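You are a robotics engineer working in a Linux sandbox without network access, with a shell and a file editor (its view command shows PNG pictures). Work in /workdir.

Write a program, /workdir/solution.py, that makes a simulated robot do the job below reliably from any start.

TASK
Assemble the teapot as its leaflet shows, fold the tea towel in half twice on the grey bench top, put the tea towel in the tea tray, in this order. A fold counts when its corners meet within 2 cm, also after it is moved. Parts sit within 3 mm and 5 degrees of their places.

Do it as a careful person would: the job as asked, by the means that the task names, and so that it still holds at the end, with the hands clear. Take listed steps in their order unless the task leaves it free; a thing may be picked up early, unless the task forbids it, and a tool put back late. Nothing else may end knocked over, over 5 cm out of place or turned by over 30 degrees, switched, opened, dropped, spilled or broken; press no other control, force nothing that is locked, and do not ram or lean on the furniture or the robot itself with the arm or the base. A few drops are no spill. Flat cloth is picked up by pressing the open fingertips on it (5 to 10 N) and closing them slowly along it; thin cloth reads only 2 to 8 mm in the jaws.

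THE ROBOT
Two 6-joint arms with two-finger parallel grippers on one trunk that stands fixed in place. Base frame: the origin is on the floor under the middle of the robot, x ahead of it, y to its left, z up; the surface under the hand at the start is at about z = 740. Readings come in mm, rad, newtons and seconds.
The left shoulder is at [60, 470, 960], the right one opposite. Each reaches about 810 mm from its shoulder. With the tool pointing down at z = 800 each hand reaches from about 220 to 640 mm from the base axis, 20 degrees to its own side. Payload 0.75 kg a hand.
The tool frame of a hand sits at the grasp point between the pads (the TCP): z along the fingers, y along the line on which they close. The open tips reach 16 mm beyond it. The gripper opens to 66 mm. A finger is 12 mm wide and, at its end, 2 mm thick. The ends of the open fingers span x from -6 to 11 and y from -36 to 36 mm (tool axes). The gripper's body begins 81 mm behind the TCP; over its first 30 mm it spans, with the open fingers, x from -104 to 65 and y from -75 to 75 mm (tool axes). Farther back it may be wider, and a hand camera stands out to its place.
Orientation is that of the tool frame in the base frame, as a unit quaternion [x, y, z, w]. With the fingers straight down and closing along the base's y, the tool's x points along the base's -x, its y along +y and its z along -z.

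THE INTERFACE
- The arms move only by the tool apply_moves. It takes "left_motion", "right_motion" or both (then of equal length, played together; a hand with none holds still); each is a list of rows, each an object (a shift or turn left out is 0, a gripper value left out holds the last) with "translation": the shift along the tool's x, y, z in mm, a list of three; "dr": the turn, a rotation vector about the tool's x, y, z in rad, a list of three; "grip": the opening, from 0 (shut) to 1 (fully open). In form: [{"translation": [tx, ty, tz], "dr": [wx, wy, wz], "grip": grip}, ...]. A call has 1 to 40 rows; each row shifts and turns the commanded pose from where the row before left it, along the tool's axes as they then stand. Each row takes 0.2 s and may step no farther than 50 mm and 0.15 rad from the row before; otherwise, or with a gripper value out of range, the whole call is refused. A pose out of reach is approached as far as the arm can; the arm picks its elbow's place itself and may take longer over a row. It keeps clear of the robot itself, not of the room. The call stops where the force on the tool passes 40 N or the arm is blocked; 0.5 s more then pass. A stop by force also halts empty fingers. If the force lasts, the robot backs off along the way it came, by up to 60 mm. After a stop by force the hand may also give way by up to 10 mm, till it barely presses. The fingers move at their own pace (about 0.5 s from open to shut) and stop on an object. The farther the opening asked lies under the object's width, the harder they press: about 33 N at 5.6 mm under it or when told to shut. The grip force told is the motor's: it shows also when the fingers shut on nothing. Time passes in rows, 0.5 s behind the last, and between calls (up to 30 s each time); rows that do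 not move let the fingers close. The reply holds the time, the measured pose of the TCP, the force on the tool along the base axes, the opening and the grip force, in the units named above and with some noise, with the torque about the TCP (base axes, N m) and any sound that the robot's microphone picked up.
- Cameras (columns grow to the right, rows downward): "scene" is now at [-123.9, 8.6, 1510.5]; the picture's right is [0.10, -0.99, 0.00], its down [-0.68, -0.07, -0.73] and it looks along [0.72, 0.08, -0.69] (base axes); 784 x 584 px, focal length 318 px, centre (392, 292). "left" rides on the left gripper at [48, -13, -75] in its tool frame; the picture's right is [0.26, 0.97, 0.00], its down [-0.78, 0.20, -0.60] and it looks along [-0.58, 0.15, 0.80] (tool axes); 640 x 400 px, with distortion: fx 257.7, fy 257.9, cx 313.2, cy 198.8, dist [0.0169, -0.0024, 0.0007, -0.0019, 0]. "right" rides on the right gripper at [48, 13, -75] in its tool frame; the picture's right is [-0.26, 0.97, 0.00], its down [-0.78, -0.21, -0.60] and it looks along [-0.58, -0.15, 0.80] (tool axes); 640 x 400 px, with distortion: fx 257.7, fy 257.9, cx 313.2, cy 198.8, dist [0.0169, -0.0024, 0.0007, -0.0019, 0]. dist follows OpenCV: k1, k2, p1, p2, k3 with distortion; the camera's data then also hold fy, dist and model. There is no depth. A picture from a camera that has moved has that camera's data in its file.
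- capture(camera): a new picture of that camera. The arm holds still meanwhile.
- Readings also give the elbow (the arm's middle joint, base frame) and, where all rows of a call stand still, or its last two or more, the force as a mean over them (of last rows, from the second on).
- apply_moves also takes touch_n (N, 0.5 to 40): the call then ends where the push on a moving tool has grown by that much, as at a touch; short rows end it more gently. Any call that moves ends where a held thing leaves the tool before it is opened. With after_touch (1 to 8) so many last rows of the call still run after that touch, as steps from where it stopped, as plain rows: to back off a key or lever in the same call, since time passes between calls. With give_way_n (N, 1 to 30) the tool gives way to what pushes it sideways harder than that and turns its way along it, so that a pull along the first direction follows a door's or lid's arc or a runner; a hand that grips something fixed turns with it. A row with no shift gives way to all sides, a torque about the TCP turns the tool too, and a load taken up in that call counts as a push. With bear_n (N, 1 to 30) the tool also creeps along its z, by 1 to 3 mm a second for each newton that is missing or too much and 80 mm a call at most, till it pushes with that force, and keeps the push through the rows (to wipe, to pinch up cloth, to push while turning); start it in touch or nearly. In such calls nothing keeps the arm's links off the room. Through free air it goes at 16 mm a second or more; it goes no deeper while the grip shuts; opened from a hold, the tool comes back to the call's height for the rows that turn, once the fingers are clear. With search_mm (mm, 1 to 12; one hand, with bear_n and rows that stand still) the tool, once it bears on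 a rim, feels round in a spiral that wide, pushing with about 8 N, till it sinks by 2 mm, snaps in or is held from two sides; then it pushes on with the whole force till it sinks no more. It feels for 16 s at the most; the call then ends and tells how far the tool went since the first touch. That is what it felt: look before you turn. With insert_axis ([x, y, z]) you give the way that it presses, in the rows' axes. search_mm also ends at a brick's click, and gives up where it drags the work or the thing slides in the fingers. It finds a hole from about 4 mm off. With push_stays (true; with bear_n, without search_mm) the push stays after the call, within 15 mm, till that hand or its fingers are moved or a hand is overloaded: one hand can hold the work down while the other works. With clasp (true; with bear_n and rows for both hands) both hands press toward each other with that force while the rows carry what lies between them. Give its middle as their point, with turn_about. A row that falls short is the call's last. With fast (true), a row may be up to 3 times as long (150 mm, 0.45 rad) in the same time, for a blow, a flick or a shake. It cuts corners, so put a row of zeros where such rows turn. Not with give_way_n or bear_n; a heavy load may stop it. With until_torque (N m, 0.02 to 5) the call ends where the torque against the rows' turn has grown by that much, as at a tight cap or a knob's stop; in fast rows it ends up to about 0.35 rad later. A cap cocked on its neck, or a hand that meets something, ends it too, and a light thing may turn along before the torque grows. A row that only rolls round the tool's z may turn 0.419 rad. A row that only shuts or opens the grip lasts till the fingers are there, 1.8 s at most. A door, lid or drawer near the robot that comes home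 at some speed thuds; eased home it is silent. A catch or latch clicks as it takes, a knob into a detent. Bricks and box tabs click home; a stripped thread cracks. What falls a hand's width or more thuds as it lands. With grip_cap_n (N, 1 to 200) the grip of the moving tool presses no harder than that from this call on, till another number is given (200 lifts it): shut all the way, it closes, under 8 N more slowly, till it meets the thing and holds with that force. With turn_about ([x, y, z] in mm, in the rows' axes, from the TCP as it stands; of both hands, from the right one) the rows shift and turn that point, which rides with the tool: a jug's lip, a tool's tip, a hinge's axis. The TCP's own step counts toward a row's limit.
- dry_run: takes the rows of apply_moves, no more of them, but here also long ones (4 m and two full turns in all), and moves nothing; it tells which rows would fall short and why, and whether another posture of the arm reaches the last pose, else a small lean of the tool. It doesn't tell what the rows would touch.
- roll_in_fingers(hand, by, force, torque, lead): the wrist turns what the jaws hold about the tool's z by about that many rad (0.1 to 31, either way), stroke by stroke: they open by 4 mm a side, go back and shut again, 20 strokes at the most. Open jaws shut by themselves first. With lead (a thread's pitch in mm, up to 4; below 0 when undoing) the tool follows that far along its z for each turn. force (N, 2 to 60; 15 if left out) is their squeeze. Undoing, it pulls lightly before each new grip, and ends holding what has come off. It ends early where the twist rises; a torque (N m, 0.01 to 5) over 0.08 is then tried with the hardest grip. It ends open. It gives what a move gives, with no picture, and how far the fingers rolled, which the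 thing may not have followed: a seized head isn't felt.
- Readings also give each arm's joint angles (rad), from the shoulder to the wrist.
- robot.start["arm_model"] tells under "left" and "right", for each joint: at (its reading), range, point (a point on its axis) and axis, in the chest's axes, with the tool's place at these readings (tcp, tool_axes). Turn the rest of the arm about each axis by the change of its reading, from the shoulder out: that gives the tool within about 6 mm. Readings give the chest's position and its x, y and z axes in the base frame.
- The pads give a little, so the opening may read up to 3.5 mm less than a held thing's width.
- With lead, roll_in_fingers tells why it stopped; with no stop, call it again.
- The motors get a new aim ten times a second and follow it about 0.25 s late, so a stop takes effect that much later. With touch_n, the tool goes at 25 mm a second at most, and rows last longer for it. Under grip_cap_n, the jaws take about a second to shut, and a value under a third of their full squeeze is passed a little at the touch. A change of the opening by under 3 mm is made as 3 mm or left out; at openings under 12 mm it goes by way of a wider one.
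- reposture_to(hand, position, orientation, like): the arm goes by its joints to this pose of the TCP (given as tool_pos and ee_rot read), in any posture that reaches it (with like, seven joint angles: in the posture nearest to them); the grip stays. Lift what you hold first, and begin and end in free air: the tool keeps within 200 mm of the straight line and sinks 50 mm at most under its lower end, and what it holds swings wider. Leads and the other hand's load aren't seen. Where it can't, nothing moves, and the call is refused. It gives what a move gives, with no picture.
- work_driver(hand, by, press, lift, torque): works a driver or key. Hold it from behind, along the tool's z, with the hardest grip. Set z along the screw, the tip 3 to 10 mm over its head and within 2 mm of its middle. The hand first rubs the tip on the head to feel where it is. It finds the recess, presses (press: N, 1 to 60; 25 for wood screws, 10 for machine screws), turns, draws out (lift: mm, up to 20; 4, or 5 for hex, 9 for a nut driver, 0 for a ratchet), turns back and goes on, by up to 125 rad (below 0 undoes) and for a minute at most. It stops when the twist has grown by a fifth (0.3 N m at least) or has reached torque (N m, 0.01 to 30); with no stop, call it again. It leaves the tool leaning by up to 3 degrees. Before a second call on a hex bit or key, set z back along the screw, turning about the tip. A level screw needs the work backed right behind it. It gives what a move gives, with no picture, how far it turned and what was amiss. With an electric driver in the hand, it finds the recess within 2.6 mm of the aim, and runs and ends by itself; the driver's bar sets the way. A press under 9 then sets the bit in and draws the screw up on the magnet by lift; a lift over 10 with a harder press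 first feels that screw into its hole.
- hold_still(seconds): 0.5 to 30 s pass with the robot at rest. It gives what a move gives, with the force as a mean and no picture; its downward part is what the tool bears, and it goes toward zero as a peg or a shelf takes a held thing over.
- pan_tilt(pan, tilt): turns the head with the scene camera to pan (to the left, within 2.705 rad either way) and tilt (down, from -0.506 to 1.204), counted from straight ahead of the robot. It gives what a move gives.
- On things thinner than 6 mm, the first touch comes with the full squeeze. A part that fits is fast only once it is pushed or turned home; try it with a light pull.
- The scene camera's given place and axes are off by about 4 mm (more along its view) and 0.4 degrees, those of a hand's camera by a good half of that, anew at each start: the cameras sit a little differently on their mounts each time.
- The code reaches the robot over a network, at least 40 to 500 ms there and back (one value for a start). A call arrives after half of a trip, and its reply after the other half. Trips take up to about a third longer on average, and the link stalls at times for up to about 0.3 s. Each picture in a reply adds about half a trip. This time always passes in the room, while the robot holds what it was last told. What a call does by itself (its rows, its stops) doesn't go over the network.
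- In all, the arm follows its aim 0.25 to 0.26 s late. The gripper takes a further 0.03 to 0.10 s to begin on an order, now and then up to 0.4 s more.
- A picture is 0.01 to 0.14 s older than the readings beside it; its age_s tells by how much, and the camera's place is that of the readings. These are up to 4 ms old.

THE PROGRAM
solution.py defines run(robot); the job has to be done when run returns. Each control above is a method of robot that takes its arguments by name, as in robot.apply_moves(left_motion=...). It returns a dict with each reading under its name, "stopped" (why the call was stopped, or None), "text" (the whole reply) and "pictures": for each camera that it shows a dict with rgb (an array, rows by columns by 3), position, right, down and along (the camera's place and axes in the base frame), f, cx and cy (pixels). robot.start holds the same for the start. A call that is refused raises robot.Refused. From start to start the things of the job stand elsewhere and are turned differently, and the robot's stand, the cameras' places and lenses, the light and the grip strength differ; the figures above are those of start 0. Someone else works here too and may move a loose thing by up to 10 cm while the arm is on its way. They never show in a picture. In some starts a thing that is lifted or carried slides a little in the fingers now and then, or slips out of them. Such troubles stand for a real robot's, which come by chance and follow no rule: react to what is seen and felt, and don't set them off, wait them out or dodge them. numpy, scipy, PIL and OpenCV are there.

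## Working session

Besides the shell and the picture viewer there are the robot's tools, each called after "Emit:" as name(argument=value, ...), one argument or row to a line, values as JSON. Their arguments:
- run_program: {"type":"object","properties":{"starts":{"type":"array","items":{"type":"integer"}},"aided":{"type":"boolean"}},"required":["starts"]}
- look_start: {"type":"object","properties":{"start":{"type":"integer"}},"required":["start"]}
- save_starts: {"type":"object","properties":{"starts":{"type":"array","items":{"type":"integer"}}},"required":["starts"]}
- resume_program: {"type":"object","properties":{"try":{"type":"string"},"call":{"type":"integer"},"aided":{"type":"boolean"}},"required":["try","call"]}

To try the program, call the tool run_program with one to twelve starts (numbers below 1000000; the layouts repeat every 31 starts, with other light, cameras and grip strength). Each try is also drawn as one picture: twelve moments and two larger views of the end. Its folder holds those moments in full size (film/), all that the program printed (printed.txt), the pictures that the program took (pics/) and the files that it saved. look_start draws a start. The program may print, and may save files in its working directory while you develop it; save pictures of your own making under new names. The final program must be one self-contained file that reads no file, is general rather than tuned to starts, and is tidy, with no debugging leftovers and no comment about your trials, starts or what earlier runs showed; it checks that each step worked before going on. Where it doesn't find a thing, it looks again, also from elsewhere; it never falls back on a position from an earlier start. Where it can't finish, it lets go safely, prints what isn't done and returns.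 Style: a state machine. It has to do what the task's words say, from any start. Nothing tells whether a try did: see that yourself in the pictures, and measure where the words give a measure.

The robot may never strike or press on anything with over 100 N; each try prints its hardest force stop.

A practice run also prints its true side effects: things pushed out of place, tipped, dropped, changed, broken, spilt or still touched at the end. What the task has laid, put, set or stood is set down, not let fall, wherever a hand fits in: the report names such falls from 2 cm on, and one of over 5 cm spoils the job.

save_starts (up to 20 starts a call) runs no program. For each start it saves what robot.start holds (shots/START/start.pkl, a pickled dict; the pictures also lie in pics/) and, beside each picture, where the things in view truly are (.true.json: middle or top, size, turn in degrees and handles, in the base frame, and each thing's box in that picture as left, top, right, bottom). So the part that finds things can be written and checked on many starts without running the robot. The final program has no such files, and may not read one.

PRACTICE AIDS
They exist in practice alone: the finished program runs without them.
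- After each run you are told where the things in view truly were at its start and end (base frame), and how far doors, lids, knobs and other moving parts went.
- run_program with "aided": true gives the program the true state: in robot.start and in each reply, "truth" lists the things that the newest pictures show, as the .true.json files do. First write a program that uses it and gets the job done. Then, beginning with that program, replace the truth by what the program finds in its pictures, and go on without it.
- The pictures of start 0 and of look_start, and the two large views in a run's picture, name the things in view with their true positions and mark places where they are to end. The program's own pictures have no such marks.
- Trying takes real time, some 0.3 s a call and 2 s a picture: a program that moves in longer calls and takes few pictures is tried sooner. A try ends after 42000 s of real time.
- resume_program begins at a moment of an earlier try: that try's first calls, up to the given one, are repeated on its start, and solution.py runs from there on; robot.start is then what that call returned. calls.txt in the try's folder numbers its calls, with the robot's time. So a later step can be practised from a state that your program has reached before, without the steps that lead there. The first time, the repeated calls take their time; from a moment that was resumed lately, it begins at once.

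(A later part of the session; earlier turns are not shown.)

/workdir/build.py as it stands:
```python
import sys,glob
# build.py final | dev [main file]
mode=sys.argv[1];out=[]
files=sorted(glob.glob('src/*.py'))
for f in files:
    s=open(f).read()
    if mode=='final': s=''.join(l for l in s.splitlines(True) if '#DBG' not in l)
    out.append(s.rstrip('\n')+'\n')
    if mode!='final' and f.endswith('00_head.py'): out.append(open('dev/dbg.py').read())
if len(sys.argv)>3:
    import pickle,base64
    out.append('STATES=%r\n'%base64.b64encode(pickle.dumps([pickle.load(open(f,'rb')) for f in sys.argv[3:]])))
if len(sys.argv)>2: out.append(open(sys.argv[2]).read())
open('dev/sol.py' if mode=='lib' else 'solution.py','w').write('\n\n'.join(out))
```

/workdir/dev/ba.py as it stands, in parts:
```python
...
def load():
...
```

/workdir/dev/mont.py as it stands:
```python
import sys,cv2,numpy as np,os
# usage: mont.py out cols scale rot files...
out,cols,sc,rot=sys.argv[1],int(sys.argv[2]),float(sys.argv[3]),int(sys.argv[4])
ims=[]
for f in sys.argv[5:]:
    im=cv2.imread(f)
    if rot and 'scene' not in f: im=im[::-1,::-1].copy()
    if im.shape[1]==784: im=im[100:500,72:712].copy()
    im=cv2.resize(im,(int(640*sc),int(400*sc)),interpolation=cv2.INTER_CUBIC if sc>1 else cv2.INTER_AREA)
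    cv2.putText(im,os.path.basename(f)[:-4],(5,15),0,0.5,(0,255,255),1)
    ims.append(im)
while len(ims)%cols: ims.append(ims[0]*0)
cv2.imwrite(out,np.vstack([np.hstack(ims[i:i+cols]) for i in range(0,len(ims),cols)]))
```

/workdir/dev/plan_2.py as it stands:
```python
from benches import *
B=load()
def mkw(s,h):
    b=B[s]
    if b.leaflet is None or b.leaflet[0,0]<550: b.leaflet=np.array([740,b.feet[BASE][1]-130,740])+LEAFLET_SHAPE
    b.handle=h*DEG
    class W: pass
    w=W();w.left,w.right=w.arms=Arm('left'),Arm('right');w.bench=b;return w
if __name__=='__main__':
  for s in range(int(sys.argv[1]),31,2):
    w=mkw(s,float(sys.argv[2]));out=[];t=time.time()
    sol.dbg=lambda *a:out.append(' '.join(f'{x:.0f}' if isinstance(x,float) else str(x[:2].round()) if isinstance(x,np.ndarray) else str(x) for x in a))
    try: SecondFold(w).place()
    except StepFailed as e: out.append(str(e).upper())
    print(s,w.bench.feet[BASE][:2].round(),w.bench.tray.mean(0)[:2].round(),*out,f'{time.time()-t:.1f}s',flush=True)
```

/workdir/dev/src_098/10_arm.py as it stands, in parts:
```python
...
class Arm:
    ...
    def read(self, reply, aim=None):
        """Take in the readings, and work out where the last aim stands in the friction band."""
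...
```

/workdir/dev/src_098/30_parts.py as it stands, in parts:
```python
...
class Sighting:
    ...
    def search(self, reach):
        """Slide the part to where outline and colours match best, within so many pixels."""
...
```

```bash
cd /workdir && for s in 1027 1015 1001; do echo == $s; grep -B7 -m1 "FAILED" runs/105_start$s/log.txt | cut -c1-200; done; python - <<'E'
import pickle,numpy as np
s=pickle.load(open('shots/0/start.pkl','rb'))
for j in s['arm_model']['right']['joints'] if 'joints' in s['arm_model']['right'] else [s['arm_model']['right']]: print(j)
E
```

```text
== 1027
[227 450] likeliest [63]
[227 450] seen teapot 0.84 [271.9 296.  739.9] 0.09 -51.24 TRUE [272.0, 297.0, 786.0] z [740.0, 832.0] tilt 0 yaw -99.0
[227 450] STATE pick_part
[238 467] likeliest [41, 8, 9, 5, 5, 12, 5, 5, 4, 4, 4, 3, 6, 3, 4, 4, 3, 3, 2, 4]
[238 467] hold teapot 57.40 0.75 [269.4 298.2 751.3] 0.69 [-0.3  0.4  0. ] TRUE [269.0, 299.0, 797.0] z [750.0, 844.0] tilt 1 yaw -99.0
[238 467] STATE seat_part
[239 469] TEXT ['stopped in row 7 (left hand): the held thing left the tool; the commanded pose is now the measured one']
[239 469] FAILED stopped in row 7 (left hand): the held thing left the tool; the commanded pose is now the measured one 
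== 1015
[117 270] likeliest [61]
[117 270] seen candle dish 0.81 [317.2  10.7 740.9] 0.01 141.46 TRUE [318.0, 8.0, 747.0] z [741.0, 754.0] tilt 0 yaw 164.0
[117 270] STATE pick_part
[128 287] likeliest [52, 12, 13, 10, 8, 15, 9, 5, 7, 3, 8, 4, 6, 4, 4, 8, 5, 7, 3, 4]
[128 287] hold candle dish 46.60 0.69 [318.    9.  753.6] 0.10 [-0.4  0.   0.1] TRUE [319.0, 7.0, 760.0] z [753.0, 767.0] tilt 0 yaw 164.0
[128 287] STATE seat_part
[129 291] TEXT ['stopped in row 8 (left hand): the held thing left the tool; the commanded pose is now the measured one']
[129 291] FAILED stopped in row 8 (left hand): the held thing left the tool; the commanded pose is now the measured one 
== 1001
[216 426] likeliest [16, 5, 4, 4, 3, 9, 4, 3, 2, 2, 10, 3, 2, 3, 2, 6, 4, 2, 3, 2]
[216 426] hold warmer ring 3.70 0.33 [684.6 412.6 750.2] 0.35 [0.  0.4 0.2] TRUE [685.0, 413.0, 773.0] z [750.0, 796.0] tilt 0 yaw 33.0
[216 426] STATE seat_part
[218 430] likeliest [5, 5, 3, 2, 3, 5, 2, 1, 2, 2, 5, 3, 2, 3, 2, 7, 3, 2, 2, 2]
[218 430] hold warmer ring 3.50 0.29 [498.7 285.2 796. ] 0.04 [ 0.6 -0.5  8.2] TRUE [498.0, 289.0, 810.0] z [778.0, 841.0] tilt 7 yaw -47.0
[218 430] stack? 0.62 0.79 [0.1 1.8 0. ]
[219 433] TEXT ['stopped in row 7 (left hand): the held thing left the tool; the commanded pose is now the measured one']
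[219 433] FAILED stopped in row 7 (left hand): the held thing left the tool; the commanded pose is now the measured one 
{'at': [-0.44698, 0.05079, 0.0, 1.73608, -0.00035, 1.38544, -0.44558], 'range': [[-3.05433, 3.05433], [-1.81514, 1.22173], [0.0, 0.0], [0.03491, 3.10669], [-3.05433, 3.05433], [-1.8326, 2.19911], [-3.05433, 3.05433]], 'point': [[60.0, -470.0, -48.1], [60.0, -470.0, 0.0], [60.0, -470.0, 0.0], [127.3, -502.3, 296.6], [303.5, -586.7, 253.7], [391.6, -629.0, 232.3], [388.7, -627.6, 127.6]], 'axis': [[0.0, 0.0, 1.0], [0.4323, 0.9017, 0.0], [0.0, 0.0, 0.0], [0.4323, 0.9017, 0.0], [0.8808, -0.4222, -0.2144], [0.4322, 0.9018, -0.0003], [-0.0277, 0.013, -0.9995]], 'slides': [False, False, False, False, False, False, False], 'tcp': [386.1, -626.4, 32.6], 'tool_axes': [[-0.9996, 0.0019, 0.027], [0.0023, 0.9999, 0.0129], [-0.0269, 0.013, -0.9996]]}
```

```bash
cd /workdir && python - <<'E'
import glob,re,collections
C=collections.Counter();N=collections.Counter();runs=0
for f in sorted(glob.glob('runs/*/log.txt')):
    k=int(f[5:8])
    if k<55: continue
    L=open(f).read().split('\n')
    if not any('STATE survey' in l for l in L): continue
    runs+=1;part=None;state=None;g='new' if k>=105 else 'old'
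    for l in L:
        m=re.search(r'STATE (\w+)',l)
        if m: state=m[1]
        m=re.search(r'\] (?:seen|plan|find\w*|held|hold) (candle dish|tealight|warmer ring|teapot|strainer|lid)',l)
        if m: part=m[1]
        if 'STATE pick_part' in l: N[g,part]+=1
        if 'FAILED' in l and ('left the tool' in l or 'not in the fingers' in l) and state in('pick_part','seat_part','hand_over'): C[g,part]+=1
print(runs)
for k in sorted(N,key=str): print(k,N[k],C[k])
E
sed -n 40,60p runs/105_start1030/log.txt | cut -c1-180; grep -A6 -m1 "FAILED" runs/105_start1030/log.txt | cut -c1-220
```

```text
166
('new', 'candle dish') 25 1
('new', 'lid') 22 0
('new', 'strainer') 14 0
('new', 'tealight') 23 0
('new', 'teapot') 13 1
('new', 'warmer ring') 13 1
('old', 'candle dish') 314 15
('old', 'lid') 230 12
('old', 'strainer') 183 11
('old', 'tealight') 292 1
('old', 'teapot') 157 6
('old', 'warmer ring') 155 2
('old', None) 51 0
[131 284] hold candle dish 46.90 0.77 [385.2  61.4 750.7] 0.44 [-0.3  0.   0.3] TRUE [383.0, 62.0, 758.0] z [751.0, 764.0] tilt 0 yaw -55.0
[131 284] STATE seat_part
[133 289] likeliest [58, 20, 14, 10, 10, 16, 9, 6, 9, 4, 9, 4, 8, 4, 8, 15, 9, 9, 7, 7]
[133 289] hold candle dish 46.90 0.81 [455.9 344.2 804. ] 0.37 [0. 0. 0.] TRUE [455.0, 345.0, 810.0] z [804.0, 817.0] tilt 0 yaw -21.0
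[133 289] stack? 0.82 0.67 [ 1.6 -0.1 -0. ]
[135 292] likeliest [52, 12, 11, 12]
[135 292] hold candle dish 46.90 0.78 [479.6 334.3 769.1] 0.70 [ 0.1 -0.  -0. ] TRUE [479.0, 335.0, 776.0] z [769.0, 783.0] tilt 1 yaw -20.0
[140 301] lowered [ 1.  -0.5  2.5] 3.22 [0.3 0.2 1.1]
[141 306] circled [-1.2 -0.6 -0. ] [ 2.  -0.3  2.1]
[145 313] STATE check_part
[146 313] likeliest [66, 39, 45, 35, 38, 36, 39, 43, 39, 49]
[146 313] seen candle dish 0.90 [483.6 333.9 746.1] 0.03 169.26 TRUE [483.0, 334.0, 753.0] z [746.0, 759.0] tilt 0 yaw -20.0
[146 313] SEATED candle dish 0.90 [-0.9 -0.3  0.1] 0.03 TRUE [483.0, 334.0, 753.0] z [746.0, 759.0] tilt 0 yaw -20.0 TRUE [484.0, 335.0, 746.0] z [740.0, 753.0] tilt 0 yaw -95.0
[146 313] STATE next_part
[146 313] STATE go_to_part
[146 313] plan tealight right [410.   80.6 741. ] [(26, 20), (58, 20)]
[150 326] likeliest [51]
[150 326] seen tealight 0.77 [ 609.4 -201.1  740. ] 0.04 -35.90 TRUE [609.0, -202.0, 748.0] z [740.0, 756.0] tilt 0 yaw -35.0
[150 326] STATE pick_part
[160 341] likeliest [38, 10, 8, 4, 3, 15, 5, 5, 3, 4, 3, 1, 5, 1, 3, 4, 2, 2, 5, 4]
[160 341] hold tealight 36.10 0.54 [ 608.  -201.4  750.2] 0.31 [ 0.  -0.2 -0.1] TRUE [608.0, -203.0, 758.0] z [750.0, 766.0] tilt 1 yaw -35.0
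[293 588] FAILED the lid is not where it was 
[293 588] STATE look_for_parts
[296 595] towel [452.5  42.  742. ] 95.90 0.41
[296 595] tray [ 380.5 -280.5  754. ] 98.25 0.61
[296 595] leaflet [816.5 276.  872.5] 88.60 0.59
[296 595] around teapot 0.66 [480.6 332.8 785. ] 0.00 -70.06 TRUE [484.0, 335.0, 831.0] z [785.0, 877.0] tilt 0 yaw 179.0
[296 595] around lid 0.67 [ 829.8 -382.6  740. ] 0.00 -5.31 TRUE [828.0, -383.0, 756.0] z [740.0, 772.0] tilt 0 yaw -45.0
```

```bash
cd /workdir && cp dev/src_098/60_grasp.py src/60_grasp.py && python dev/tray_t.py runs/105_start* 2>&1 | head -14 | cut -c1-200; grep -h "   close\|   off" runs/105_start*/log.txt | cut -c1-170 | head -40
```

```text
105_start1001 [ -57  164   -6  358 -105  -73  -90  -46  106  -98   75  -67 -103   45  -32   84  -70 -105   45  -31]   [41, 28, 8, 23]
105_start1007 [  22  171   62  365 -102  -72  -89   -1  101 -110   73  -66  -72   88  -47   80  -69  -72   89  -46]   [9, 13, 34, 14]
105_start1008 [ -47  174   -5  368 -102  -75  -88   -8  102 -109   71  -67  -71   87  -47   80  -70  -72   87  -46]   [21, 14, 25, 16]
105_start1012 [ -49  165    6  354 -106  -73  -90   -6   98 -110   77  -67  -69   82  -46   85  -69  -70   82  -44]   [7, 18, 40, 15]
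105_start1015 [ -32  170   11  363 -103  -73  -86  -20  110 -105   73  -64  -85   77  -42   82  -68  -86   77  -41]   [18, 25, 35, 18]
105_start1027 [  -6  172   35  366 -102  -71  -91   -4  104 -109   77  -67  -71   84  -46   87  -72  -72   84  -44]   [8, 19, 38, 12]
105_start1041 [ -47  170   -1  367 -103  -73  -89  -17  108 -106   73  -68  -75   87  -46   82  -71  -76   87  -45]   [12, 15, 37, 23]
105_start1042 [ -52  168   -8  360 -103  -69  -90  -16  103 -105   78  -68  -77   74  -42   86  -70  -79   73  -41]   [14, 28, 39, 15]
105_start1044 [  29  178   66  373 -101  -72  -84    5  104 -112   79  -62  -64   91  -47   88  -65  -65   91  -46]   [4, 8, 37, 16]
105_start302 [ -34  172   26  359 -108  -72  -86   -6  108 -109   71  -65  -71   90  -48   81  -67  -72   90  -46]   [10, 14, 33, 13]
105_start308 [ -48  169   -9  362 -102  -75  -85  -20  105 -106   73  -63  -80   77  -42   79  -67  -81   77  -42]   [13, 21, 38, 20]
[ -29.2  170.3   16.1  363.2 -103.2  -72.6  -88.1  -12.6  104.6 -107.3   74.6  -65.9  -76.2   80.3  -44.1   83.1  -68.7  -77.2   80.3  -42.9]
[29.1  3.7 26.2  5.   2.   1.7  2.3 13.   3.1  3.7  2.6  1.9 10.1 12.3  4.3  2.9  1.9 10.4 12.4  4.1]
{'name': 'tray', 'top': [349.0, -365.0, 746.0], 'size': [188.0, 248.0], 'yaw': -96.0}
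[39 101]    off {'left': array([ 0.5,  1. , -6.9])}
[47 114]    off {'left': array([ -3.6,   5.3, -15.3])}
[64 140]    off {'left': array([ 0.2,  0.8, -7.1])}
[76 166]    off {'right': array([ -0.1,  -2.7, -12.8])}
[94 198]    off {'right': array([-1.9, -0.8, -6.9])}
[103 212]    off {'right': array([-1.7, -4. , -6.2])}
[316 594]    off {'right': array([-3.7, -1.1, -7.4])}
[351 661]    close 99 obst 4.94 []
[376 712]    off {'left': array([-3.5,  4.5, -7.8])}
[389 734]    close 99 obst 68.18 [('right', 4, array([ 27.2,  59.6,  23.9,   0. ,  96.4, -70.9]))]
[403 772]    off {'left': array([-3. ,  0.7, -9.4]), 'right': array([  0.5,  -6.7, -10. ])}
[403 772]    close 99 obst 103.54 [('right', 2, array([ 22.4,  65.7,  20. ,   7.2,  76.1, -21.6]))]
[421 813]    off {'left': array([ 0.9,  5.6, -9.8])}
[435 842]    close 12.35 obst 39.88 []
[436 848]    off {'right': array([ -2.4,   3.1, -14.2])}
[466 900]    off {'right': array([3.5, 2. , 6.4])}
[471 919]    off {'right': array([-0.8, -4.6, -8.3])}
[481 938]    close 99 obst 7.75 []
[37 101]    off {'left': array([ -1.2,   2.7, -11.3])}
[51 130]    off {'left': array([ 0.2,  0.5, -7.9])}
[68 167]    off {'right': array([ -0.6,  -2.3, -12.6])}
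[85 198]    off {'right': array([-0. , -0.7, -7.2])}
[92 210]    off {'right': array([ 0.2, -3.5, -6.8])}
[349 720]    close 99 obst 5.03 []
[399 825]    close 69.85 obst 24.00 [('right', 42, array([ 20.6,  79.4,  28.3,  27.6,  55.5, -61.4]))]
[401 836]    off {'right': array([-1.4,  6.8,  1.7])}
[402 838]    off {'left': array([ -3. ,   0.6, -10.3]), 'right': array([  0.2,  -8. , -11. ])}
[402 838]    close 99 obst 133.08 [('right', 2, array([ 20.4,  68. ,  20. ,  23.6,  73.9, -51.8]))]
[419 874]    off {'left': array([ 1.8,  3.1, -6.4])}
[425 888]    close 14.49 obst 15.72 []
[432 902]    close 13.97 obst 37.45 []
[433 908]    off {'right': array([ -3.6,   2.7, -16.3])}
[437 913]    off {'right': array([ 0.6,  0.7, -9. ])}
[470 988]    off {'right': array([-1.3, -2.3, -9.2])}
[483 1022]    off {'right': array([ 0.5, -5.4, -9.8])}
[22 56]    off {'right': array([-4. , -3.9, -5.3])}
[59 137]    off {'left': array([ -1.4,   1.4, -11.8])}
[75 172]    off {'right': array([ -2.3,   0.1, -10.9])}
[103 221]    off {'right': array([-1.8, -3.6, -6. ])}
[162 344]    off {'right': array([-6.2, -2.6, -3.1])}
```

```bash
cd /workdir && python build.py lib && timeout 560 python dev/mock.py "range(31)" 180 2>&1 | cut -c1-200
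```

```text
0 0 1 [370.  80.]-25 1 park1185:relbow=20
1 0 1 [410.  20.]-30 1 park1185:lelbow=20 park1185:relbow=20
2 0 1 [390.   0.]-30 1 park1185:lelbow=20 park1185:relbow=20
3 1 1 [390. -10.]-35 1 park1185:relbow=20 Fir2028:lpot=17 park1185:lelbow=20
4 0 1 [370. -70.]-25 1 Fir2028:lpot=17 park1185:lelbow=20 slide1919:lpot=20
5 1 1 [410.   0.]-40 1 park1185:relbow=20 Fir2028:lpot=15 park1185:lelbow=20
6 0 1 [390.   0.]-35 1 take1999:lpot=15 press1830:lpot=15 shut1839:lpot=15 park1185:lelbow=20 park1185:relbow=20 slide1921:lpot=17
7 0 1 [410.  10.]-30 1 press1830:lpot=16 shut1839:lpot=16 Fir2028:lpot=16 park1185:lelbow=20
8 0 1 [390.   0.]-35 1 park1185:lelbow=20 park1185:relbow=20
9 0 1 [410.   0.]-45 1 park1185:lelbow=20 park1185:relbow=20
10 0 1 [390.   0.]-35 1 Fir2028:lpot=20 park1185:lelbow=20
11 0 2 [370.  80.]-25 1 park1185:relbow=20 smooth2204:rrest=7
12 0 1 [410.  10.]-30 1 park1185:lelbow=20
13 0 1 [410.   0.]-35 1 park1185:lelbow=20 park1185:relbow=20
14 0 1 [390.   0.]-35 1 park1185:lelbow=20 park1185:relbow=20
15 0 1 [410.   0.]-35 1 Fir2028:lpot=20 park1185:lelbow=20
16 0 1 [390.   0.]-35 1 Fir2028:lpot=16 park1185:lelbow=20 park1185:relbow=20
17 0 1 [410.   0.]-30 1 park1185:lelbow=20 park1185:relbow=20
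18 0 1 [390.   0.]-35 1 Fir2028:lpot=16 park1185:relbow=20
19 0 1 [390. -10.]-35 1 Fir2028:lpot=15 park1185:lelbow=20 park1185:relbow=20
20 0 1 [390.   0.]-35 1 Fir2028:lpot=20 park1185:lelbow=20 park1185:relbow=20
21 0 1 [410.  60.]-30 1 park1185:relbow=20
22 0 1 [390. -10.]-35 1 Fir2028:lpot=16 park1185:lelbow=20
23 0 1 [390.   0.]-35 1 Fir2028:lpot=19 park1185:lelbow=20 park1185:relbow=20
24 0 1 [390.   0.]-35 1 park1185:lelbow=20 park1185:relbow=20
25 0 1 [390.   0.]-30 1 park1185:lelbow=20 park1185:relbow=20
26 0 1 [410.   0.]-35 1 park1185:lelbow=20 park1185:relbow=20
27 1 1 [410.   0.]-35 1 park1185:relbow=20 look_at1825:lpot=19 park1185:lelbow=20
28 1 1 [410.  40.]-35 1 park1185:relbow=20 press1830:lpot=20 shut1839:lpot=20 park1185:lelbow=20
29 0 1 [390.   0.]-35 1 Fir2028:lpot=16 park1185:lelbow=20 park1185:relbow=20
30 0 1 [390.   0.]-35 1 park1185:lelbow=20 park1185:relbow=20
```

```bash
cd /workdir && python build.py final && python dev/lint.py; awk 'length>120' solution.py; grep -n -i "dbg\|truth" solution.py; diff dev/final_098.py solution.py; cp solution.py dev/final_106.py; cp -r src dev/src_106
```

```text
undefined set()
once []
attrs set()
1706a1707,1709
>         shut = [arm for arm in arms if arm.opening < 20]
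>         if shut:
>             worker.grip(shut, 20, 32, 44)
1708d1710
<             worker.grip(arms, 20, 32, 44)
2044c2046
<         return min(inset(self.bench.tray, packet.corner(*corner)) for corner in SQUARE[:, :2]) > 12
---
>         return min(inset(self.bench.tray, packet.corner(*corner)) for corner in SQUARE[:, :2]) > 4
```

Emit:
run_program(
  starts=[1048,1049,1050,1051,1052,1053,1054,1055,1056,1057,1058,1059],
)

```text
start 1048: the program ran to its end; ended at 990 s after 449 calls; force stops 0; side effects: none; picture: runs/106_start1048/film.png
truly, at the start (base frame, mm): teapot warmer base middle [428.0, 413.0, 746.0], turned -87.0 degrees; candle dish middle [589.0, -254.0, 746.0], turned -119.0 degrees; tealight middle [590.0, -155.0, 748.0], turned 68.0 degrees; warmer ring middle [579.0, 463.0, 762.0], turned 78.0 degrees; enamel teapot middle [278.0, 435.0, 786.0], turned -85.0 degrees; tea strainer middle [454.0, 564.0, 773.0], turned -144.0 degrees; teapot lid middle [713.0, -420.0, 756.0], turned 56.0 degrees; tea towel middle [439.0, 104.0, 741.0], its own corners [[289.0, -99.0, 741.0], [570.0, -104.0, 741.0], [582.0, 299.0, 741.0], [301.0, 303.0, 743.0]], 100% lying open; grey bench top top [550.0, 100.0, 740.0], turned -90.0 degrees; tray top [373.0, -267.0, 746.0], turned -100.0 degrees; teapot leaflet middle [766.0, 300.0, 873.0], turned -88.0 degrees
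truly, at the end (base frame, mm): teapot warmer base middle [428.0, 413.0, 746.0], turned -87.0 degrees; warmer ring middle [428.0, 414.0, 768.0], turned 71.0 degrees; enamel teapot middle [429.0, 415.0, 831.0], turned -179.0 degrees; tea strainer middle [429.0, 415.0, 855.0], turned -167.0 degrees; teapot lid middle [428.0, 414.0, 897.0], turned 158.0 degrees; tea towel middle [377.0, -268.0, 750.0], its own corners [[298.0, -178.0, 748.0], [304.0, -179.0, 747.0], [304.0, -181.0, 751.0], [303.0, -176.0, 749.0]], 28% lying open; grey bench top top [550.0, 100.0, 740.0], turned -90.0 degrees; tray top [373.0, -267.0, 746.0], turned -100.0 degrees
go_to_part: the strainer is not where it was
All done.

start 1049: the program ran to its end; ended at 1020 s after 435 calls; force stops 0; side effects: none; picture: runs/106_start1049/film.png
truly, at the start (base frame, mm): teapot warmer base middle [481.0, 402.0, 746.0], turned -90.0 degrees; candle dish middle [590.0, 186.0, 746.0], turned 130.0 degrees; tealight middle [634.0, -148.0, 748.0], turned -58.0 degrees; warmer ring middle [527.0, 613.0, 762.0], turned -81.0 degrees; enamel teapot middle [292.0, 439.0, 786.0], turned -77.0 degrees; tea strainer middle [408.0, 647.0, 773.0], turned -102.0 degrees; teapot lid middle [692.0, -271.0, 756.0], turned -96.0 degrees; tea towel middle [374.0, 108.0, 741.0], its own corners [[218.0, -91.0, 741.0], [499.0, -103.0, 741.0], [523.0, 298.0, 741.0], [242.0, 311.0, 744.0]], 100% lying open; grey bench top top [550.0, 100.0, 740.0], turned -90.0 degrees; tray top [354.0, -288.0, 746.0], turned -81.0 degrees; tea tray middle [354.0, -288.0, 749.0], turned -81.0 degrees
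truly, at the end (base frame, mm): teapot warmer base middle [481.0, 402.0, 746.0], turned -90.0 degrees; warmer ring middle [481.0, 402.0, 768.0], turned -109.0 degrees; enamel teapot middle [482.0, 403.0, 831.0], turned -179.0 degrees; tea strainer middle [481.0, 402.0, 855.0], turned -134.0 degrees; teapot lid middle [481.0, 402.0, 897.0], turned 1.0 degrees; tea towel middle [358.0, -284.0, 750.0], its own corners [[260.0, -216.0, 749.0], [264.0, -216.0, 747.0], [263.0, -222.0, 752.0], [261.0, -218.0, 750.0]], 27% lying open; grey bench top top [550.0, 100.0, 740.0], turned -90.0 degrees; tray top [354.0, -288.0, 746.0], turned -81.0 degrees
All done.

start 1050: the program ran to its end; ended at 1013 s after 448 calls; force stops 0; side effects: none; picture: runs/106_start1050/film.png
truly, at the start (base frame, mm): teapot warmer base middle [485.0, 259.0, 746.0], turned -88.0 degrees; candle dish middle [695.0, -423.0, 746.0], turned -178.0 degrees; tealight middle [621.0, -415.0, 748.0], turned 20.0 degrees; warmer ring middle [618.0, 305.0, 762.0], turned 88.0 degrees; enamel teapot middle [316.0, 340.0, 786.0], turned -85.0 degrees; tea strainer middle [460.0, 461.0, 773.0], turned 160.0 degrees; teapot lid middle [722.0, -278.0, 756.0], turned -74.0 degrees; tea towel middle [448.0, -65.0, 741.0], its own corners [[300.0, -268.0, 748.0], [579.0, -265.0, 760.0], [590.0, 130.0, 741.0], [309.0, 132.0, 743.0]], 100% lying open; grey bench top top [600.0, -50.0, 740.0], turned -90.0 degrees; tray top [420.0, -364.0, 746.0], turned -88.0 degrees; tea tray middle [420.0, -364.0, 749.0], turned -88.0 degrees
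truly, at the end (base frame, mm): teapot warmer base middle [485.0, 259.0, 746.0], turned -88.0 degrees; warmer ring middle [485.0, 259.0, 768.0], turned 64.0 degrees; enamel teapot middle [486.0, 260.0, 831.0], turned -179.0 degrees; tea strainer middle [486.0, 260.0, 855.0], turned 135.0 degrees; teapot lid middle [486.0, 259.0, 897.0], turned 0.0 degrees; tea towel middle [430.0, -359.0, 750.0], its own corners [[337.0, -284.0, 749.0], [342.0, -284.0, 747.0], [341.0, -287.0, 752.0], [340.0, -284.0, 750.0]], 27% lying open; grey bench top top [600.0, -50.0, 740.0], turned -90.0 degrees; tray top [420.0, -364.0, 746.0], turned -88.0 degrees
All done.

start 1051: the program ran to its end; ended at 1148 s after 473 calls; force stops 0; side effects: none; picture: runs/106_start1051/film.png
truly, at the start (base frame, mm): teapot warmer base middle [443.0, 390.0, 746.0], turned -92.0 degrees; candle dish middle [600.0, -28.0, 746.0], turned -110.0 degrees; tealight middle [597.0, -396.0, 748.0], turned -1.0 degrees; warmer ring middle [582.0, 421.0, 762.0], turned -88.0 degrees; enamel teapot middle [293.0, 477.0, 786.0], turned -86.0 degrees; tea strainer middle [531.0, 545.0, 773.0], turned 100.0 degrees; teapot lid middle [699.0, -269.0, 756.0], turned 53.0 degrees; tea towel middle [399.0, 96.0, 741.0], its own corners [[251.0, -108.0, 741.0], [532.0, -111.0, 741.0], [541.0, 291.0, 741.0], [260.0, 294.0, 744.0]], 100% lying open; grey bench top top [550.0, 100.0, 740.0], turned -90.0 degrees; tray top [334.0, -227.0, 746.0], turned -81.0 degrees; tea tray middle [334.0, -227.0, 749.0], turned -81.0 degrees; teapot leaflet middle [777.0, 189.0, 873.0], turned -82.0 degrees
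truly, at the end (base frame, mm): teapot warmer base middle [443.0, 390.0, 746.0], turned -92.0 degrees; warmer ring middle [443.0, 390.0, 768.0], turned -91.0 degrees; enamel teapot middle [443.0, 390.0, 831.0], turned -180.0 degrees; tea strainer middle [443.0, 390.0, 855.0], turned 78.0 degrees; teapot lid middle [444.0, 390.0, 897.0], turned 139.0 degrees; tea towel middle [340.0, -228.0, 750.0], its own corners [[234.0, -184.0, 749.0], [237.0, -184.0, 747.0], [233.0, -183.0, 752.0], [232.0, -180.0, 750.0]], 28% lying open; grey bench top top [550.0, 100.0, 740.0], turned -90.0 degrees; tray top [334.0, -227.0, 746.0], turned -81.0 degrees
seat_part: stopped in row 6 (left hand): the held thing left the tool; the commanded pose is now the measured one
All done.

start 1052: the program ran to its end; ended at 969 s after 464 calls; force stops 0; side effects: none; picture: runs/106_start1052/film.png
truly, at the start (base frame, mm): teapot warmer base middle [494.0, 287.0, 746.0], turned -112.0 degrees; candle dish middle [578.0, -11.0, 746.0], turned -165.0 degrees; tealight middle [564.0, -514.0, 748.0], turned -125.0 degrees; warmer ring middle [549.0, 498.0, 762.0], turned 95.0 degrees; enamel teapot middle [268.0, 342.0, 786.0], turned 77.0 degrees; tea strainer middle [413.0, 457.0, 773.0], turned 2.0 degrees; teapot lid middle [755.0, -283.0, 756.0], turned 162.0 degrees; tea towel middle [371.0, -23.0, 741.0], its own corners [[225.0, -229.0, 741.0], [506.0, -228.0, 741.0], [511.0, 173.0, 741.0], [230.0, 173.0, 744.0]], 100% lying open; grey bench top top [550.0, 0.0, 740.0], turned -90.0 degrees; tray top [349.0, -365.0, 746.0], turned -96.0 degrees; tea tray middle [349.0, -365.0, 749.0], turned -96.0 degrees
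truly, at the end (base frame, mm): teapot warmer base middle [494.0, 287.0, 746.0], turned -112.0 degrees; warmer ring middle [494.0, 288.0, 768.0], turned 76.0 degrees; enamel teapot middle [494.0, 288.0, 831.0], turned 1.0 degrees; tea strainer middle [494.0, 288.0, 855.0], turned -19.0 degrees; teapot lid middle [494.0, 287.0, 897.0], turned -64.0 degrees; tea towel middle [351.0, -363.0, 750.0], its own corners [[279.0, -276.0, 749.0], [284.0, -277.0, 747.0], [265.0, -279.0, 751.0], [265.0, -277.0, 747.0]], 28% lying open; grey bench top top [550.0, 0.0, 740.0], turned -90.0 degrees; tray top [349.0, -365.0, 746.0], turned -96.0 degrees; tea tray middle [349.0, -365.0, 749.0], turned -96.0 degrees
All done.

start 1053: the program ran to its end; ended at 769 s after 410 calls; force stops 0; side effects: none; picture: runs/106_start1053/film.png
truly, at the start (base frame, mm): teapot warmer base middle [454.0, 319.0, 746.0], turned -95.0 degrees; candle dish middle [654.0, -127.0, 746.0], turned -89.0 degrees; tealight middle [581.0, -126.0, 748.0], turned -35.0 degrees; warmer ring middle [670.0, 485.0, 762.0], turned -165.0 degrees; enamel teapot middle [272.0, 334.0, 786.0], turned -100.0 degrees; tea strainer middle [598.0, 353.0, 773.0], turned -72.0 degrees; teapot lid middle [711.0, -458.0, 756.0], turned -179.0 degrees; tea towel middle [360.0, 8.0, 741.0], its own corners [[218.0, -201.0, 741.0], [499.0, -194.0, 741.0], [496.0, 208.0, 741.0], [214.0, 201.0, 744.0]], 100% lying open; grey bench top top [550.0, 0.0, 740.0], turned -90.0 degrees; tray top [389.0, -402.0, 746.0], turned -87.0 degrees; tea tray middle [389.0, -402.0, 749.0], turned -87.0 degrees
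truly, at the end (base frame, mm): teapot warmer base middle [454.0, 319.0, 746.0], turned -95.0 degrees; warmer ring middle [454.0, 318.0, 768.0], turned 144.0 degrees; enamel teapot middle [455.0, 317.0, 831.0], turned 170.0 degrees; tea strainer middle [624.0, 362.0, 767.0], turned 149.0 degrees; teapot lid middle [452.0, 313.0, 885.0], turned -82.0 degrees; tea towel middle [361.0, 6.0, 741.0], its own corners [[220.0, -203.0, 741.0], [501.0, -194.0, 741.0], [495.0, 206.0, 741.0], [214.0, 198.0, 743.0]], 100% lying open; grey bench top top [550.0, 0.0, 740.0], turned -90.0 degrees; tray top [389.0, -402.0, 746.0], turned -87.0 degrees; tea tray middle [389.0, -402.0, 749.0], turned -87.0 degrees
seat_part: the left hand has come down on something
pick_part: the lid is not in the fingers
pick_part: the lid is not in the fingers
pick_part: the lid is not in the fingers
Not done: assemble the teapot; fold the tea towel; fold it again; put it in the tea tray

start 1054: the program ran to its end; ended at 910 s after 420 calls; force stops 0; side effects: none; picture: runs/106_start1054/film.png
truly, at the start (base frame, mm): teapot warmer base middle [519.0, 439.0, 746.0], turned -9.0 degrees; candle dish middle [668.0, -109.0, 746.0], turned -111.0 degrees; tealight middle [694.0, -316.0, 748.0], turned 129.0 degrees; warmer ring middle [609.0, 590.0, 762.0], turned -161.0 degrees; enamel teapot middle [327.0, 484.0, 786.0], turned -103.0 degrees; tea strainer middle [490.0, 689.0, 773.0], turned -99.0 degrees; teapot lid middle [632.0, 94.0, 756.0], turned 110.0 degrees; tea towel middle [435.0, 151.0, 741.0], its own corners [[286.0, -54.0, 742.0], [568.0, -56.0, 741.0], [577.0, 347.0, 741.0], [295.0, 349.0, 744.0]], 100% lying open; grey bench top top [600.0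, 150.0, 740.0], turned -90.0 degrees; tray top [435.0, -213.0, 746.0], turned -91.0 degrees
truly, at the end (base frame, mm): teapot warmer base middle [519.0, 439.0, 746.0], turned -9.0 degrees; warmer ring middle [520.0, 439.0, 768.0], turned -179.0 degrees; enamel teapot middle [519.0, 439.0, 831.0], turned 180.0 degrees; tea strainer middle [519.0, 439.0, 855.0], turned -130.0 degrees; teapot lid middle [519.0, 439.0, 897.0], turned 140.0 degrees; tea towel middle [450.0, -214.0, 750.0], its own corners [[366.0, -132.0, 748.0], [371.0, -133.0, 747.0], [366.0, -136.0, 752.0], [364.0, -133.0, 750.0]], 27% lying open; grey bench top top [600.0, 150.0, 740.0], turned -90.0 degrees; tray top [435.0, -213.0, 746.0], turned -91.0 degrees
go_to_part: the tealight is not where it was
All done.

start 1055: the program ran to its end; ended at 1108 s after 514 calls; force stops 1, the hardest at 52 N; side effects: none; picture: runs/106_start1055/film.png
truly, at the start (base frame, mm): teapot warmer base middle [440.0, 484.0, 746.0], turned 91.0 degrees; candle dish middle [704.0, -196.0, 746.0], turned 91.0 degrees; tealight middle [575.0, -112.0, 748.0], turned -114.0 degrees; warmer ring middle [598.0, 688.0, 762.0], turned -119.0 degrees; enamel teapot middle [276.0, 475.0, 786.0], turned -88.0 degrees; tea strainer middle [570.0, 430.0, 773.0], turned 113.0 degrees; tea towel middle [385.0, 151.0, 741.0], its own corners [[236.0, -54.0, 742.0], [518.0, -56.0, 741.0], [527.0, 347.0, 741.0], [245.0, 349.0, 744.0]], 100% lying open; grey bench top top [550.0, 150.0, 740.0], turned -90.0 degrees; tray top [362.0, -237.0, 746.0], turned -95.0 degrees; tea tray middle [362.0, -237.0, 749.0], turned -95.0 degrees; teapot leaflet middle [736.0, 253.0, 873.0], turned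 -89.0 degrees
truly, at the end (base frame, mm): teapot warmer base middle [440.0, 484.0, 746.0], turned 91.0 degrees; warmer ring middle [440.0, 485.0, 768.0], turned -139.0 degrees; enamel teapot middle [440.0, 485.0, 831.0], turned -179.0 degrees; tea strainer middle [440.0, 485.0, 855.0], turned -6.0 degrees; teapot lid middle [440.0, 486.0, 897.0], turned -63.0 degrees; tea towel middle [373.0, -230.0, 750.0], its own corners [[299.0, -135.0, 762.0], [305.0, -138.0, 758.0], [309.0, -140.0, 762.0], [308.0, -138.0, 762.0]], 27% lying open; grey bench top top [550.0, 150.0, 740.0], turned -90.0 degrees; tray top [362.0, -237.0, 746.0], turned -95.0 degrees
survey: stopped in row 5 (left hand): the force on the tool passed its limit at 52 N (the readings are from after the stop); the commanded pose is now the measured one
All done.

start 1056: the program ran to its end; ended at 943 s after 459 calls; force stops 0; side effects: none; picture: runs/106_start1056/film.png
truly, at the start (base frame, mm): teapot warmer base middle [484.0, 341.0, 746.0], turned -87.0 degrees; candle dish middle [630.0, 104.0, 746.0], turned -5.0 degrees; tealight middle [766.0, -421.0, 748.0], turned 40.0 degrees; warmer ring middle [597.0, 519.0, 762.0], turned -150.0 degrees; enamel teapot middle [317.0, 376.0, 786.0], turned -82.0 degrees; tea strainer middle [444.0, 470.0, 773.0], turned -109.0 degrees; teapot lid middle [704.0, -249.0, 756.0], turned 31.0 degrees; tea towel middle [386.0, 44.0, 741.0], its own corners [[237.0, -160.0, 741.0], [518.0, -163.0, 741.0], [528.0, 239.0, 741.0], [247.0, 242.0, 744.0]], 100% lying open; grey bench top top [600.0, 50.0, 740.0], turned -90.0 degrees; tray top [397.0, -298.0, 746.0], turned -93.0 degrees
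truly, at the end (base frame, mm): teapot warmer base middle [485.0, 341.0, 746.0], turned -87.0 degrees; warmer ring middle [484.0, 341.0, 768.0], turned -170.0 degrees; enamel teapot middle [484.0, 341.0, 831.0], turned -178.0 degrees; tea strainer middle [484.0, 342.0, 855.0], turned -77.0 degrees; teapot lid middle [484.0, 341.0, 897.0], turned 116.0 degrees; tea towel middle [406.0, -291.0, 750.0], its own corners [[322.0, -205.0, 749.0], [327.0, -205.0, 747.0], [329.0, -209.0, 752.0], [326.0, -204.0, 750.0]], 27% lying open; grey bench top top [600.0, 50.0, 740.0], turned -90.0 degrees; tray top [397.0, -298.0, 746.0], turned -93.0 degrees
go_to_part: the candle dish is not where it was
All done.

start 1057: the program ran to its end; ended at 1017 s after 474 calls; force stops 0; side effects: none; picture: runs/106_start1057/film.png
truly, at the start (base frame, mm): teapot warmer base middle [469.0, 262.0, 746.0], turned -93.0 degrees; candle dish middle [584.0, -47.0, 746.0], turned 97.0 degrees; tealight middle [566.0, -428.0, 748.0], turned -140.0 degrees; warmer ring middle [552.0, 451.0, 762.0], turned 77.0 degrees; enamel teapot middle [294.0, 294.0, 786.0], turned -110.0 degrees; tea strainer middle [593.0, 237.0, 773.0], turned 23.0 degrees; teapot lid middle [448.0, -572.0, 756.0], turned 2.0 degrees; tea towel middle [402.0, -69.0, 741.0], its own corners [[241.0, -263.0, 741.0], [521.0, -284.0, 741.0], [556.0, 117.0, 741.0], [276.0, 137.0, 743.0]], 100% lying open; grey bench top top [550.0, -50.0, 740.0], turned -90.0 degrees; tray top [339.0, -379.0, 746.0], turned -92.0 degrees; tea tray middle [339.0, -379.0, 749.0], turned -92.0 degrees
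truly, at the end (base frame, mm): teapot warmer base middle [469.0, 262.0, 746.0], turned -93.0 degrees; warmer ring middle [469.0, 263.0, 768.0], turned 53.0 degrees; enamel teapot middle [469.0, 262.0, 831.0], turned -179.0 degrees; tea strainer middle [469.0, 263.0, 855.0], turned 16.0 degrees; teapot lid middle [469.0, 263.0, 897.0], turned 117.0 degrees; tea towel middle [350.0, -374.0, 750.0], its own corners [[269.0, -286.0, 749.0], [275.0, -286.0, 747.0], [270.0, -292.0, 752.0], [269.0, -291.0, 750.0]], 27% lying open; grey bench top top [550.0, -50.0, 740.0], turned -90.0 degrees; tray top [339.0, -379.0, 746.0], turned -92.0 degrees; notched panel middle [460.0, 975.0, 865.0], turned -90.0 degrees; tea tray middle [339.0, -379.0, 749.0], turned -92.0 degrees
go_to_part: the lid is not where it was
All done.

start 1058: the program ran to its end; ended at 948 s after 429 calls; force stops 0; side effects: none; picture: runs/106_start1058/film.png
truly, at the start (base frame, mm): teapot warmer base middle [432.0, 190.0, 746.0], turned -89.0 degrees; candle dish middle [567.0, -164.0, 746.0], turned 29.0 degrees; tealight middle [715.0, -225.0, 748.0], turned 146.0 degrees; warmer ring middle [574.0, 328.0, 762.0], turned -117.0 degrees; enamel teapot middle [272.0, 297.0, 786.0], turned -99.0 degrees; tea strainer middle [425.0, 456.0, 773.0], turned 54.0 degrees; teapot lid middle [606.0, -516.0, 756.0], turned 13.0 degrees; tea towel middle [353.0, -102.0, 741.0], its own corners [[182.0, -288.0, 741.0], [462.0, -322.0, 741.0], [516.0, 77.0, 741.0], [237.0, 110.0, 744.0]], 100% lying open; grey bench top top [550.0, -100.0, 740.0], turned -90.0 degrees; tray top [334.0, -459.0, 746.0], turned -93.0 degrees; tea tray middle [334.0, -459.0, 749.0], turned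 -93.0 degrees
truly, at the end (base frame, mm): teapot warmer base middle [432.0, 190.0, 746.0], turned -89.0 degrees; warmer ring middle [432.0, 190.0, 768.0], turned -138.0 degrees; enamel teapot middle [433.0, 190.0, 831.0], turned 179.0 degrees; tea strainer middle [432.0, 190.0, 855.0], turned 19.0 degrees; teapot lid middle [431.0, 190.0, 897.0], turned 109.0 degrees; tea towel middle [344.0, -453.0, 750.0], its own corners [[266.0, -363.0, 749.0], [272.0, -364.0, 747.0], [269.0, -367.0, 752.0], [266.0, -365.0, 750.0]], 27% lying open; grey bench top top [550.0, -100.0, 740.0], turned -90.0 degrees; tray top [334.0, -459.0, 746.0], turned -93.0 degrees; tea tray middle [334.0, -459.0, 749.0], turned -93.0 degrees; notched panel middle [460.0, 925.0, 865.0], turned -90.0 degrees; bulb holder middle [260.0, 940.0, 752.0], turned -90.0 degrees; notched panel middle [460.0, 975.0, 865.0], turned -90.0 degrees
All done.

start 1059: the program ran to its end; ended at 1051 s after 497 calls; force stops 0; side effects: none; picture: runs/106_start1059/film.png
truly, at the start (base frame, mm): teapot warmer base middle [507.0, 274.0, 746.0], turned -96.0 degrees; candle dish middle [695.0, -496.0, 746.0], turned 96.0 degrees; tealight middle [613.0, -166.0, 748.0], turned 168.0 degrees; warmer ring middle [595.0, 458.0, 762.0], turned -136.0 degrees; enamel teapot middle [345.0, 362.0, 786.0], turned -90.0 degrees; tea strainer middle [468.0, 505.0, 773.0], turned -9.0 degrees; teapot lid middle [573.0, -337.0, 756.0], turned -87.0 degrees; tea towel middle [407.0, -5.0, 741.0], its own corners [[271.0, -213.0, 753.0], [550.0, -204.0, 741.0], [538.0, 197.0, 741.0], [257.0, 185.0, 743.0]], 100% lying open; grey bench top top [600.0, 0.0, 740.0], turned -90.0 degrees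; tray top [373.0, -316.0, 746.0], turned -91.0 degrees; tea tray middle [373.0, -316.0, 749.0], turned -91.0 degrees; teapot leaflet middle [761.0, 112.0, 873.0], turned -87.0 degrees
truly, at the end (base frame, mm): teapot warmer base middle [507.0, 274.0, 746.0], turned -96.0 degrees; warmer ring middle [507.0, 274.0, 768.0], turned -158.0 degrees; enamel teapot middle [507.0, 275.0, 831.0], turned 180.0 degrees; tea strainer middle [507.0, 275.0, 855.0], turned 132.0 degrees; teapot lid middle [506.0, 274.0, 897.0], turned -9.0 degrees; tea towel middle [387.0, -313.0, 750.0], its own corners [[303.0, -232.0, 749.0], [306.0, -234.0, 747.0], [303.0, -232.0, 752.0], [300.0, -230.0, 750.0]], 27% lying open; grey bench top top [600.0, 0.0, 740.0], turned -90.0 degrees; tray top [373.0, -316.0, 746.0], turned -91.0 degrees
seat_part: stopped in row 7 (left hand): the held thing left the tool; the commanded pose is now the measured one
All done.
```

```bash
cd /workdir && ls runs/106_start1053/pics | grep png | tr '\n' ' '; grep -n "pan_tilt" runs/106_start1053/calls.txt; sed -n 1,70p runs/106_start1055/calls.txt | tr '\n' ';'; grep -n "pan_tilt" runs/106_start1055/calls.txt | head -3
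```

```text
000_left.png 000_right.png 000_scene.png 005_scene.png 008_left.png 010_left.png 013_left.png 015_left.png 018_left.png 020_left.png 025_right.png 027_right.png 030_right.png 032_right.png 035_right.png 037_right.png 122_right.png 133_right.png 135_right.png 146_left.png 158_left.png 160_left.png 162_left.png 173_left.png 178_right.png 186_right.png 188_right.png 198_left.png 207_left.png 209_left.png 211_left.png 223_left.png 226_left.png 240_left.png 242_left.png 244_left.png 256_left.png 259_left.png 267_left.png 269_left.png 271_left.png 280_left.png 283_left.png 297_left.png 299_left.png 301_left.png 309_left.png 317_left.png 321_right.png 336_right.png 338_right.png 348_left.png 360_left.png 362_left.png 364_left.png 368_left.png 377_scene.png 380_left.png 391_left.png 393_left.png 395_left.png 406_left.png 409_left.png 421_left.png 425_left.png 439_left.png 442_left.png 456_left.png 3:3 8.0 s pan_tilt
332:332 643.3 s pan_tilt
1 1.0 s apply_moves;2 8.0 s apply_moves;3 9.3 s pan_tilt;4 9.4 s capture;5 24.8 s apply_moves;6 24.9 s capture;7 28.6 s apply_moves;8 28.8 s capture;9 31.3 s apply_moves;10 31.4 s capture;11 38.1 s apply_moves;12 38.2 s capture;13 40.5 s apply_moves;14 40.6 s capture;15 44.9 s apply_moves;16 45.1 s capture;17 50.1 s apply_moves;18 54.9 s apply_moves;19 55.0 s capture;20 61.7 s apply_moves;21 61.8 s capture;22 64.3 s apply_moves;23 64.4 s capture;24 71.1 s apply_moves;25 71.2 s capture;26 73.7 s apply_moves;27 73.8 s capture;28 77.6 s apply_moves;29 77.7 s capture;30 83.9 s apply_moves;31 97.2 s apply_moves;32 99.7 s apply_moves;33 101.0 s apply_moves;34 102.2 s apply_moves;35 103.4 s apply_moves;36 104.6 s apply_moves;37 105.9 s apply_moves;38 107.1 s apply_moves;39 108.3 s apply_moves;40 109.5 s apply_moves;41 111.4 s apply_moves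;42 116.5 s apply_moves;43 118.9 s apply_moves;44 120.1 s apply_moves;45 121.3 s apply_moves;46 122.5 s apply_moves;47 123.8 s apply_moves;48 125.0 s apply_moves;49 126.8 s apply_moves;50 130.5 s apply_moves;51 132.9 s apply_moves;52 134.1 s apply_moves;53 135.3 s apply_moves;54 136.6 s apply_moves;55 137.8 s apply_moves;56 139.0 s apply_moves;57 140.8 s apply_moves;58 144.9 s apply_moves;59 146.5 s apply_moves;60 147.6 s apply_moves;61 150.8 s apply_moves;62 152.1 s pan_tilt;63 152.2 s capture;64 165.6 s apply_moves;65 165.7 s capture;66 168.4 s apply_moves;67 168.5 s capture;68 171.2 s apply_moves;69 171.4 s capture;70 174.3 s apply_moves;3:3 9.3 s pan_tilt
62:62 152.1 s pan_tilt
396:396 804.4 s pan_tilt
```

View /workdir/runs/106_start1053/film.png

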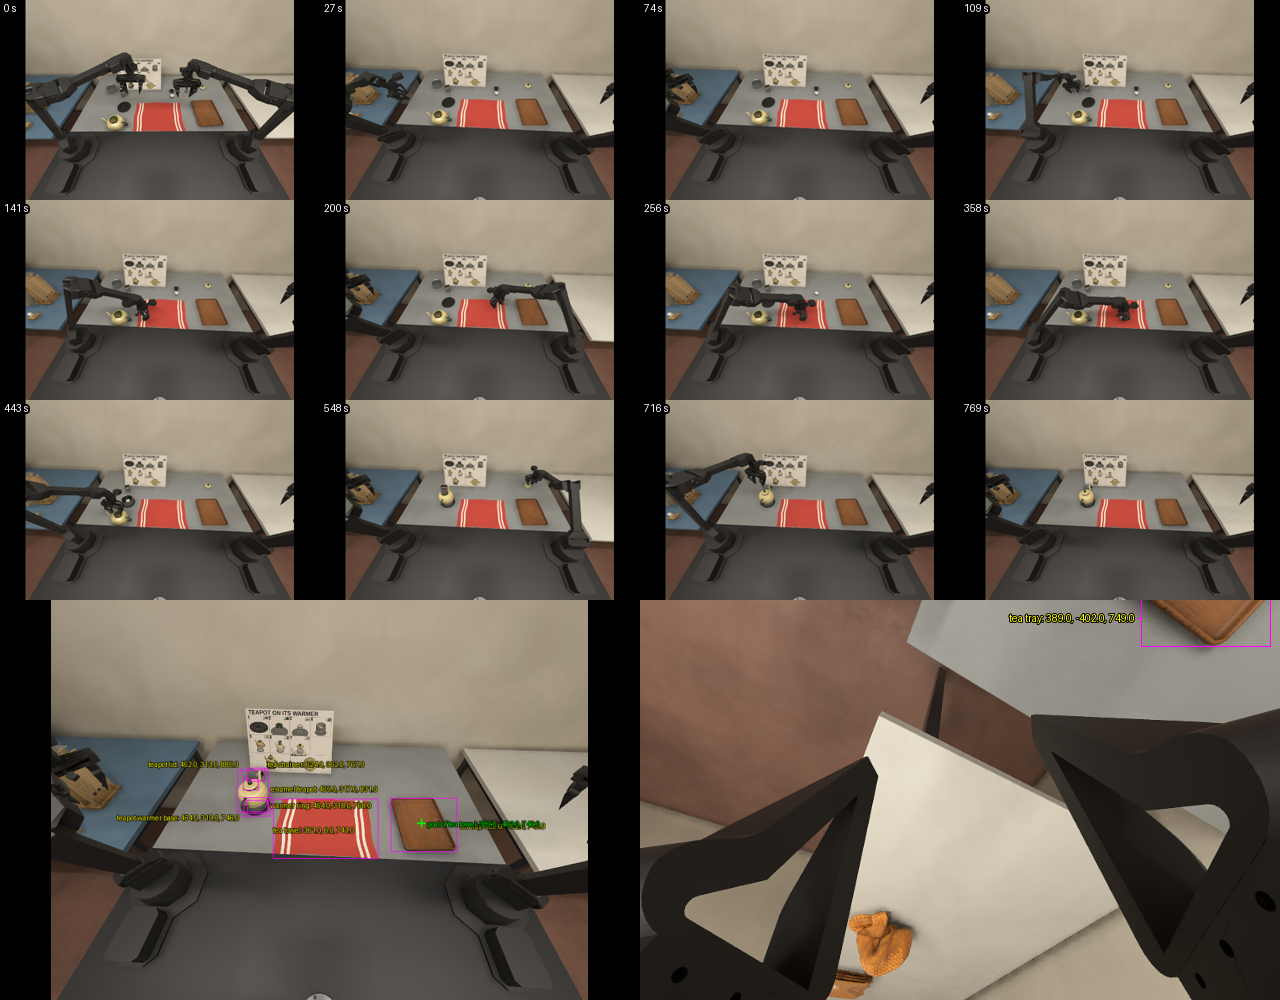

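```bash
cd /workdir && P=runs/106_start1053/pics; python dev/mont.py /tmp/a.png 3 0.9 1 $P/{297,299,301,309,317,362}_left.png; sed -n 255,285p runs/106_start1053/calls.txt | tr '\n' ';'
```

```text
255 490.1 s apply_moves;256 492.1 s apply_moves;257 493.9 s apply_moves;258 493.9 s capture;259 499.6 s apply_moves;260 499.6 s capture;261 502.1 s apply_moves;262 502.2 s capture;263 504.3 s apply_moves;264 505.6 s apply_moves;265 506.9 s apply_moves;266 508.3 s apply_moves;267 509.6 s apply_moves;268 512.0 s apply_moves;269 517.5 s apply_moves;270 517.6 s capture;271 520.4 s apply_moves;272 523.0 s apply_moves;273 524.4 s apply_moves;274 526.5 s apply_moves;275 527.5 s apply_moves;276 529.0 s apply_moves;277 529.1 s capture;278 534.0 s apply_moves;279 535.0 s apply_moves;280 539.6 s apply_moves;281 539.6 s capture;282 541.3 s apply_moves;283 543.5 s apply_moves;284 545.2 s apply_moves;285 546.5 s apply_moves;
```

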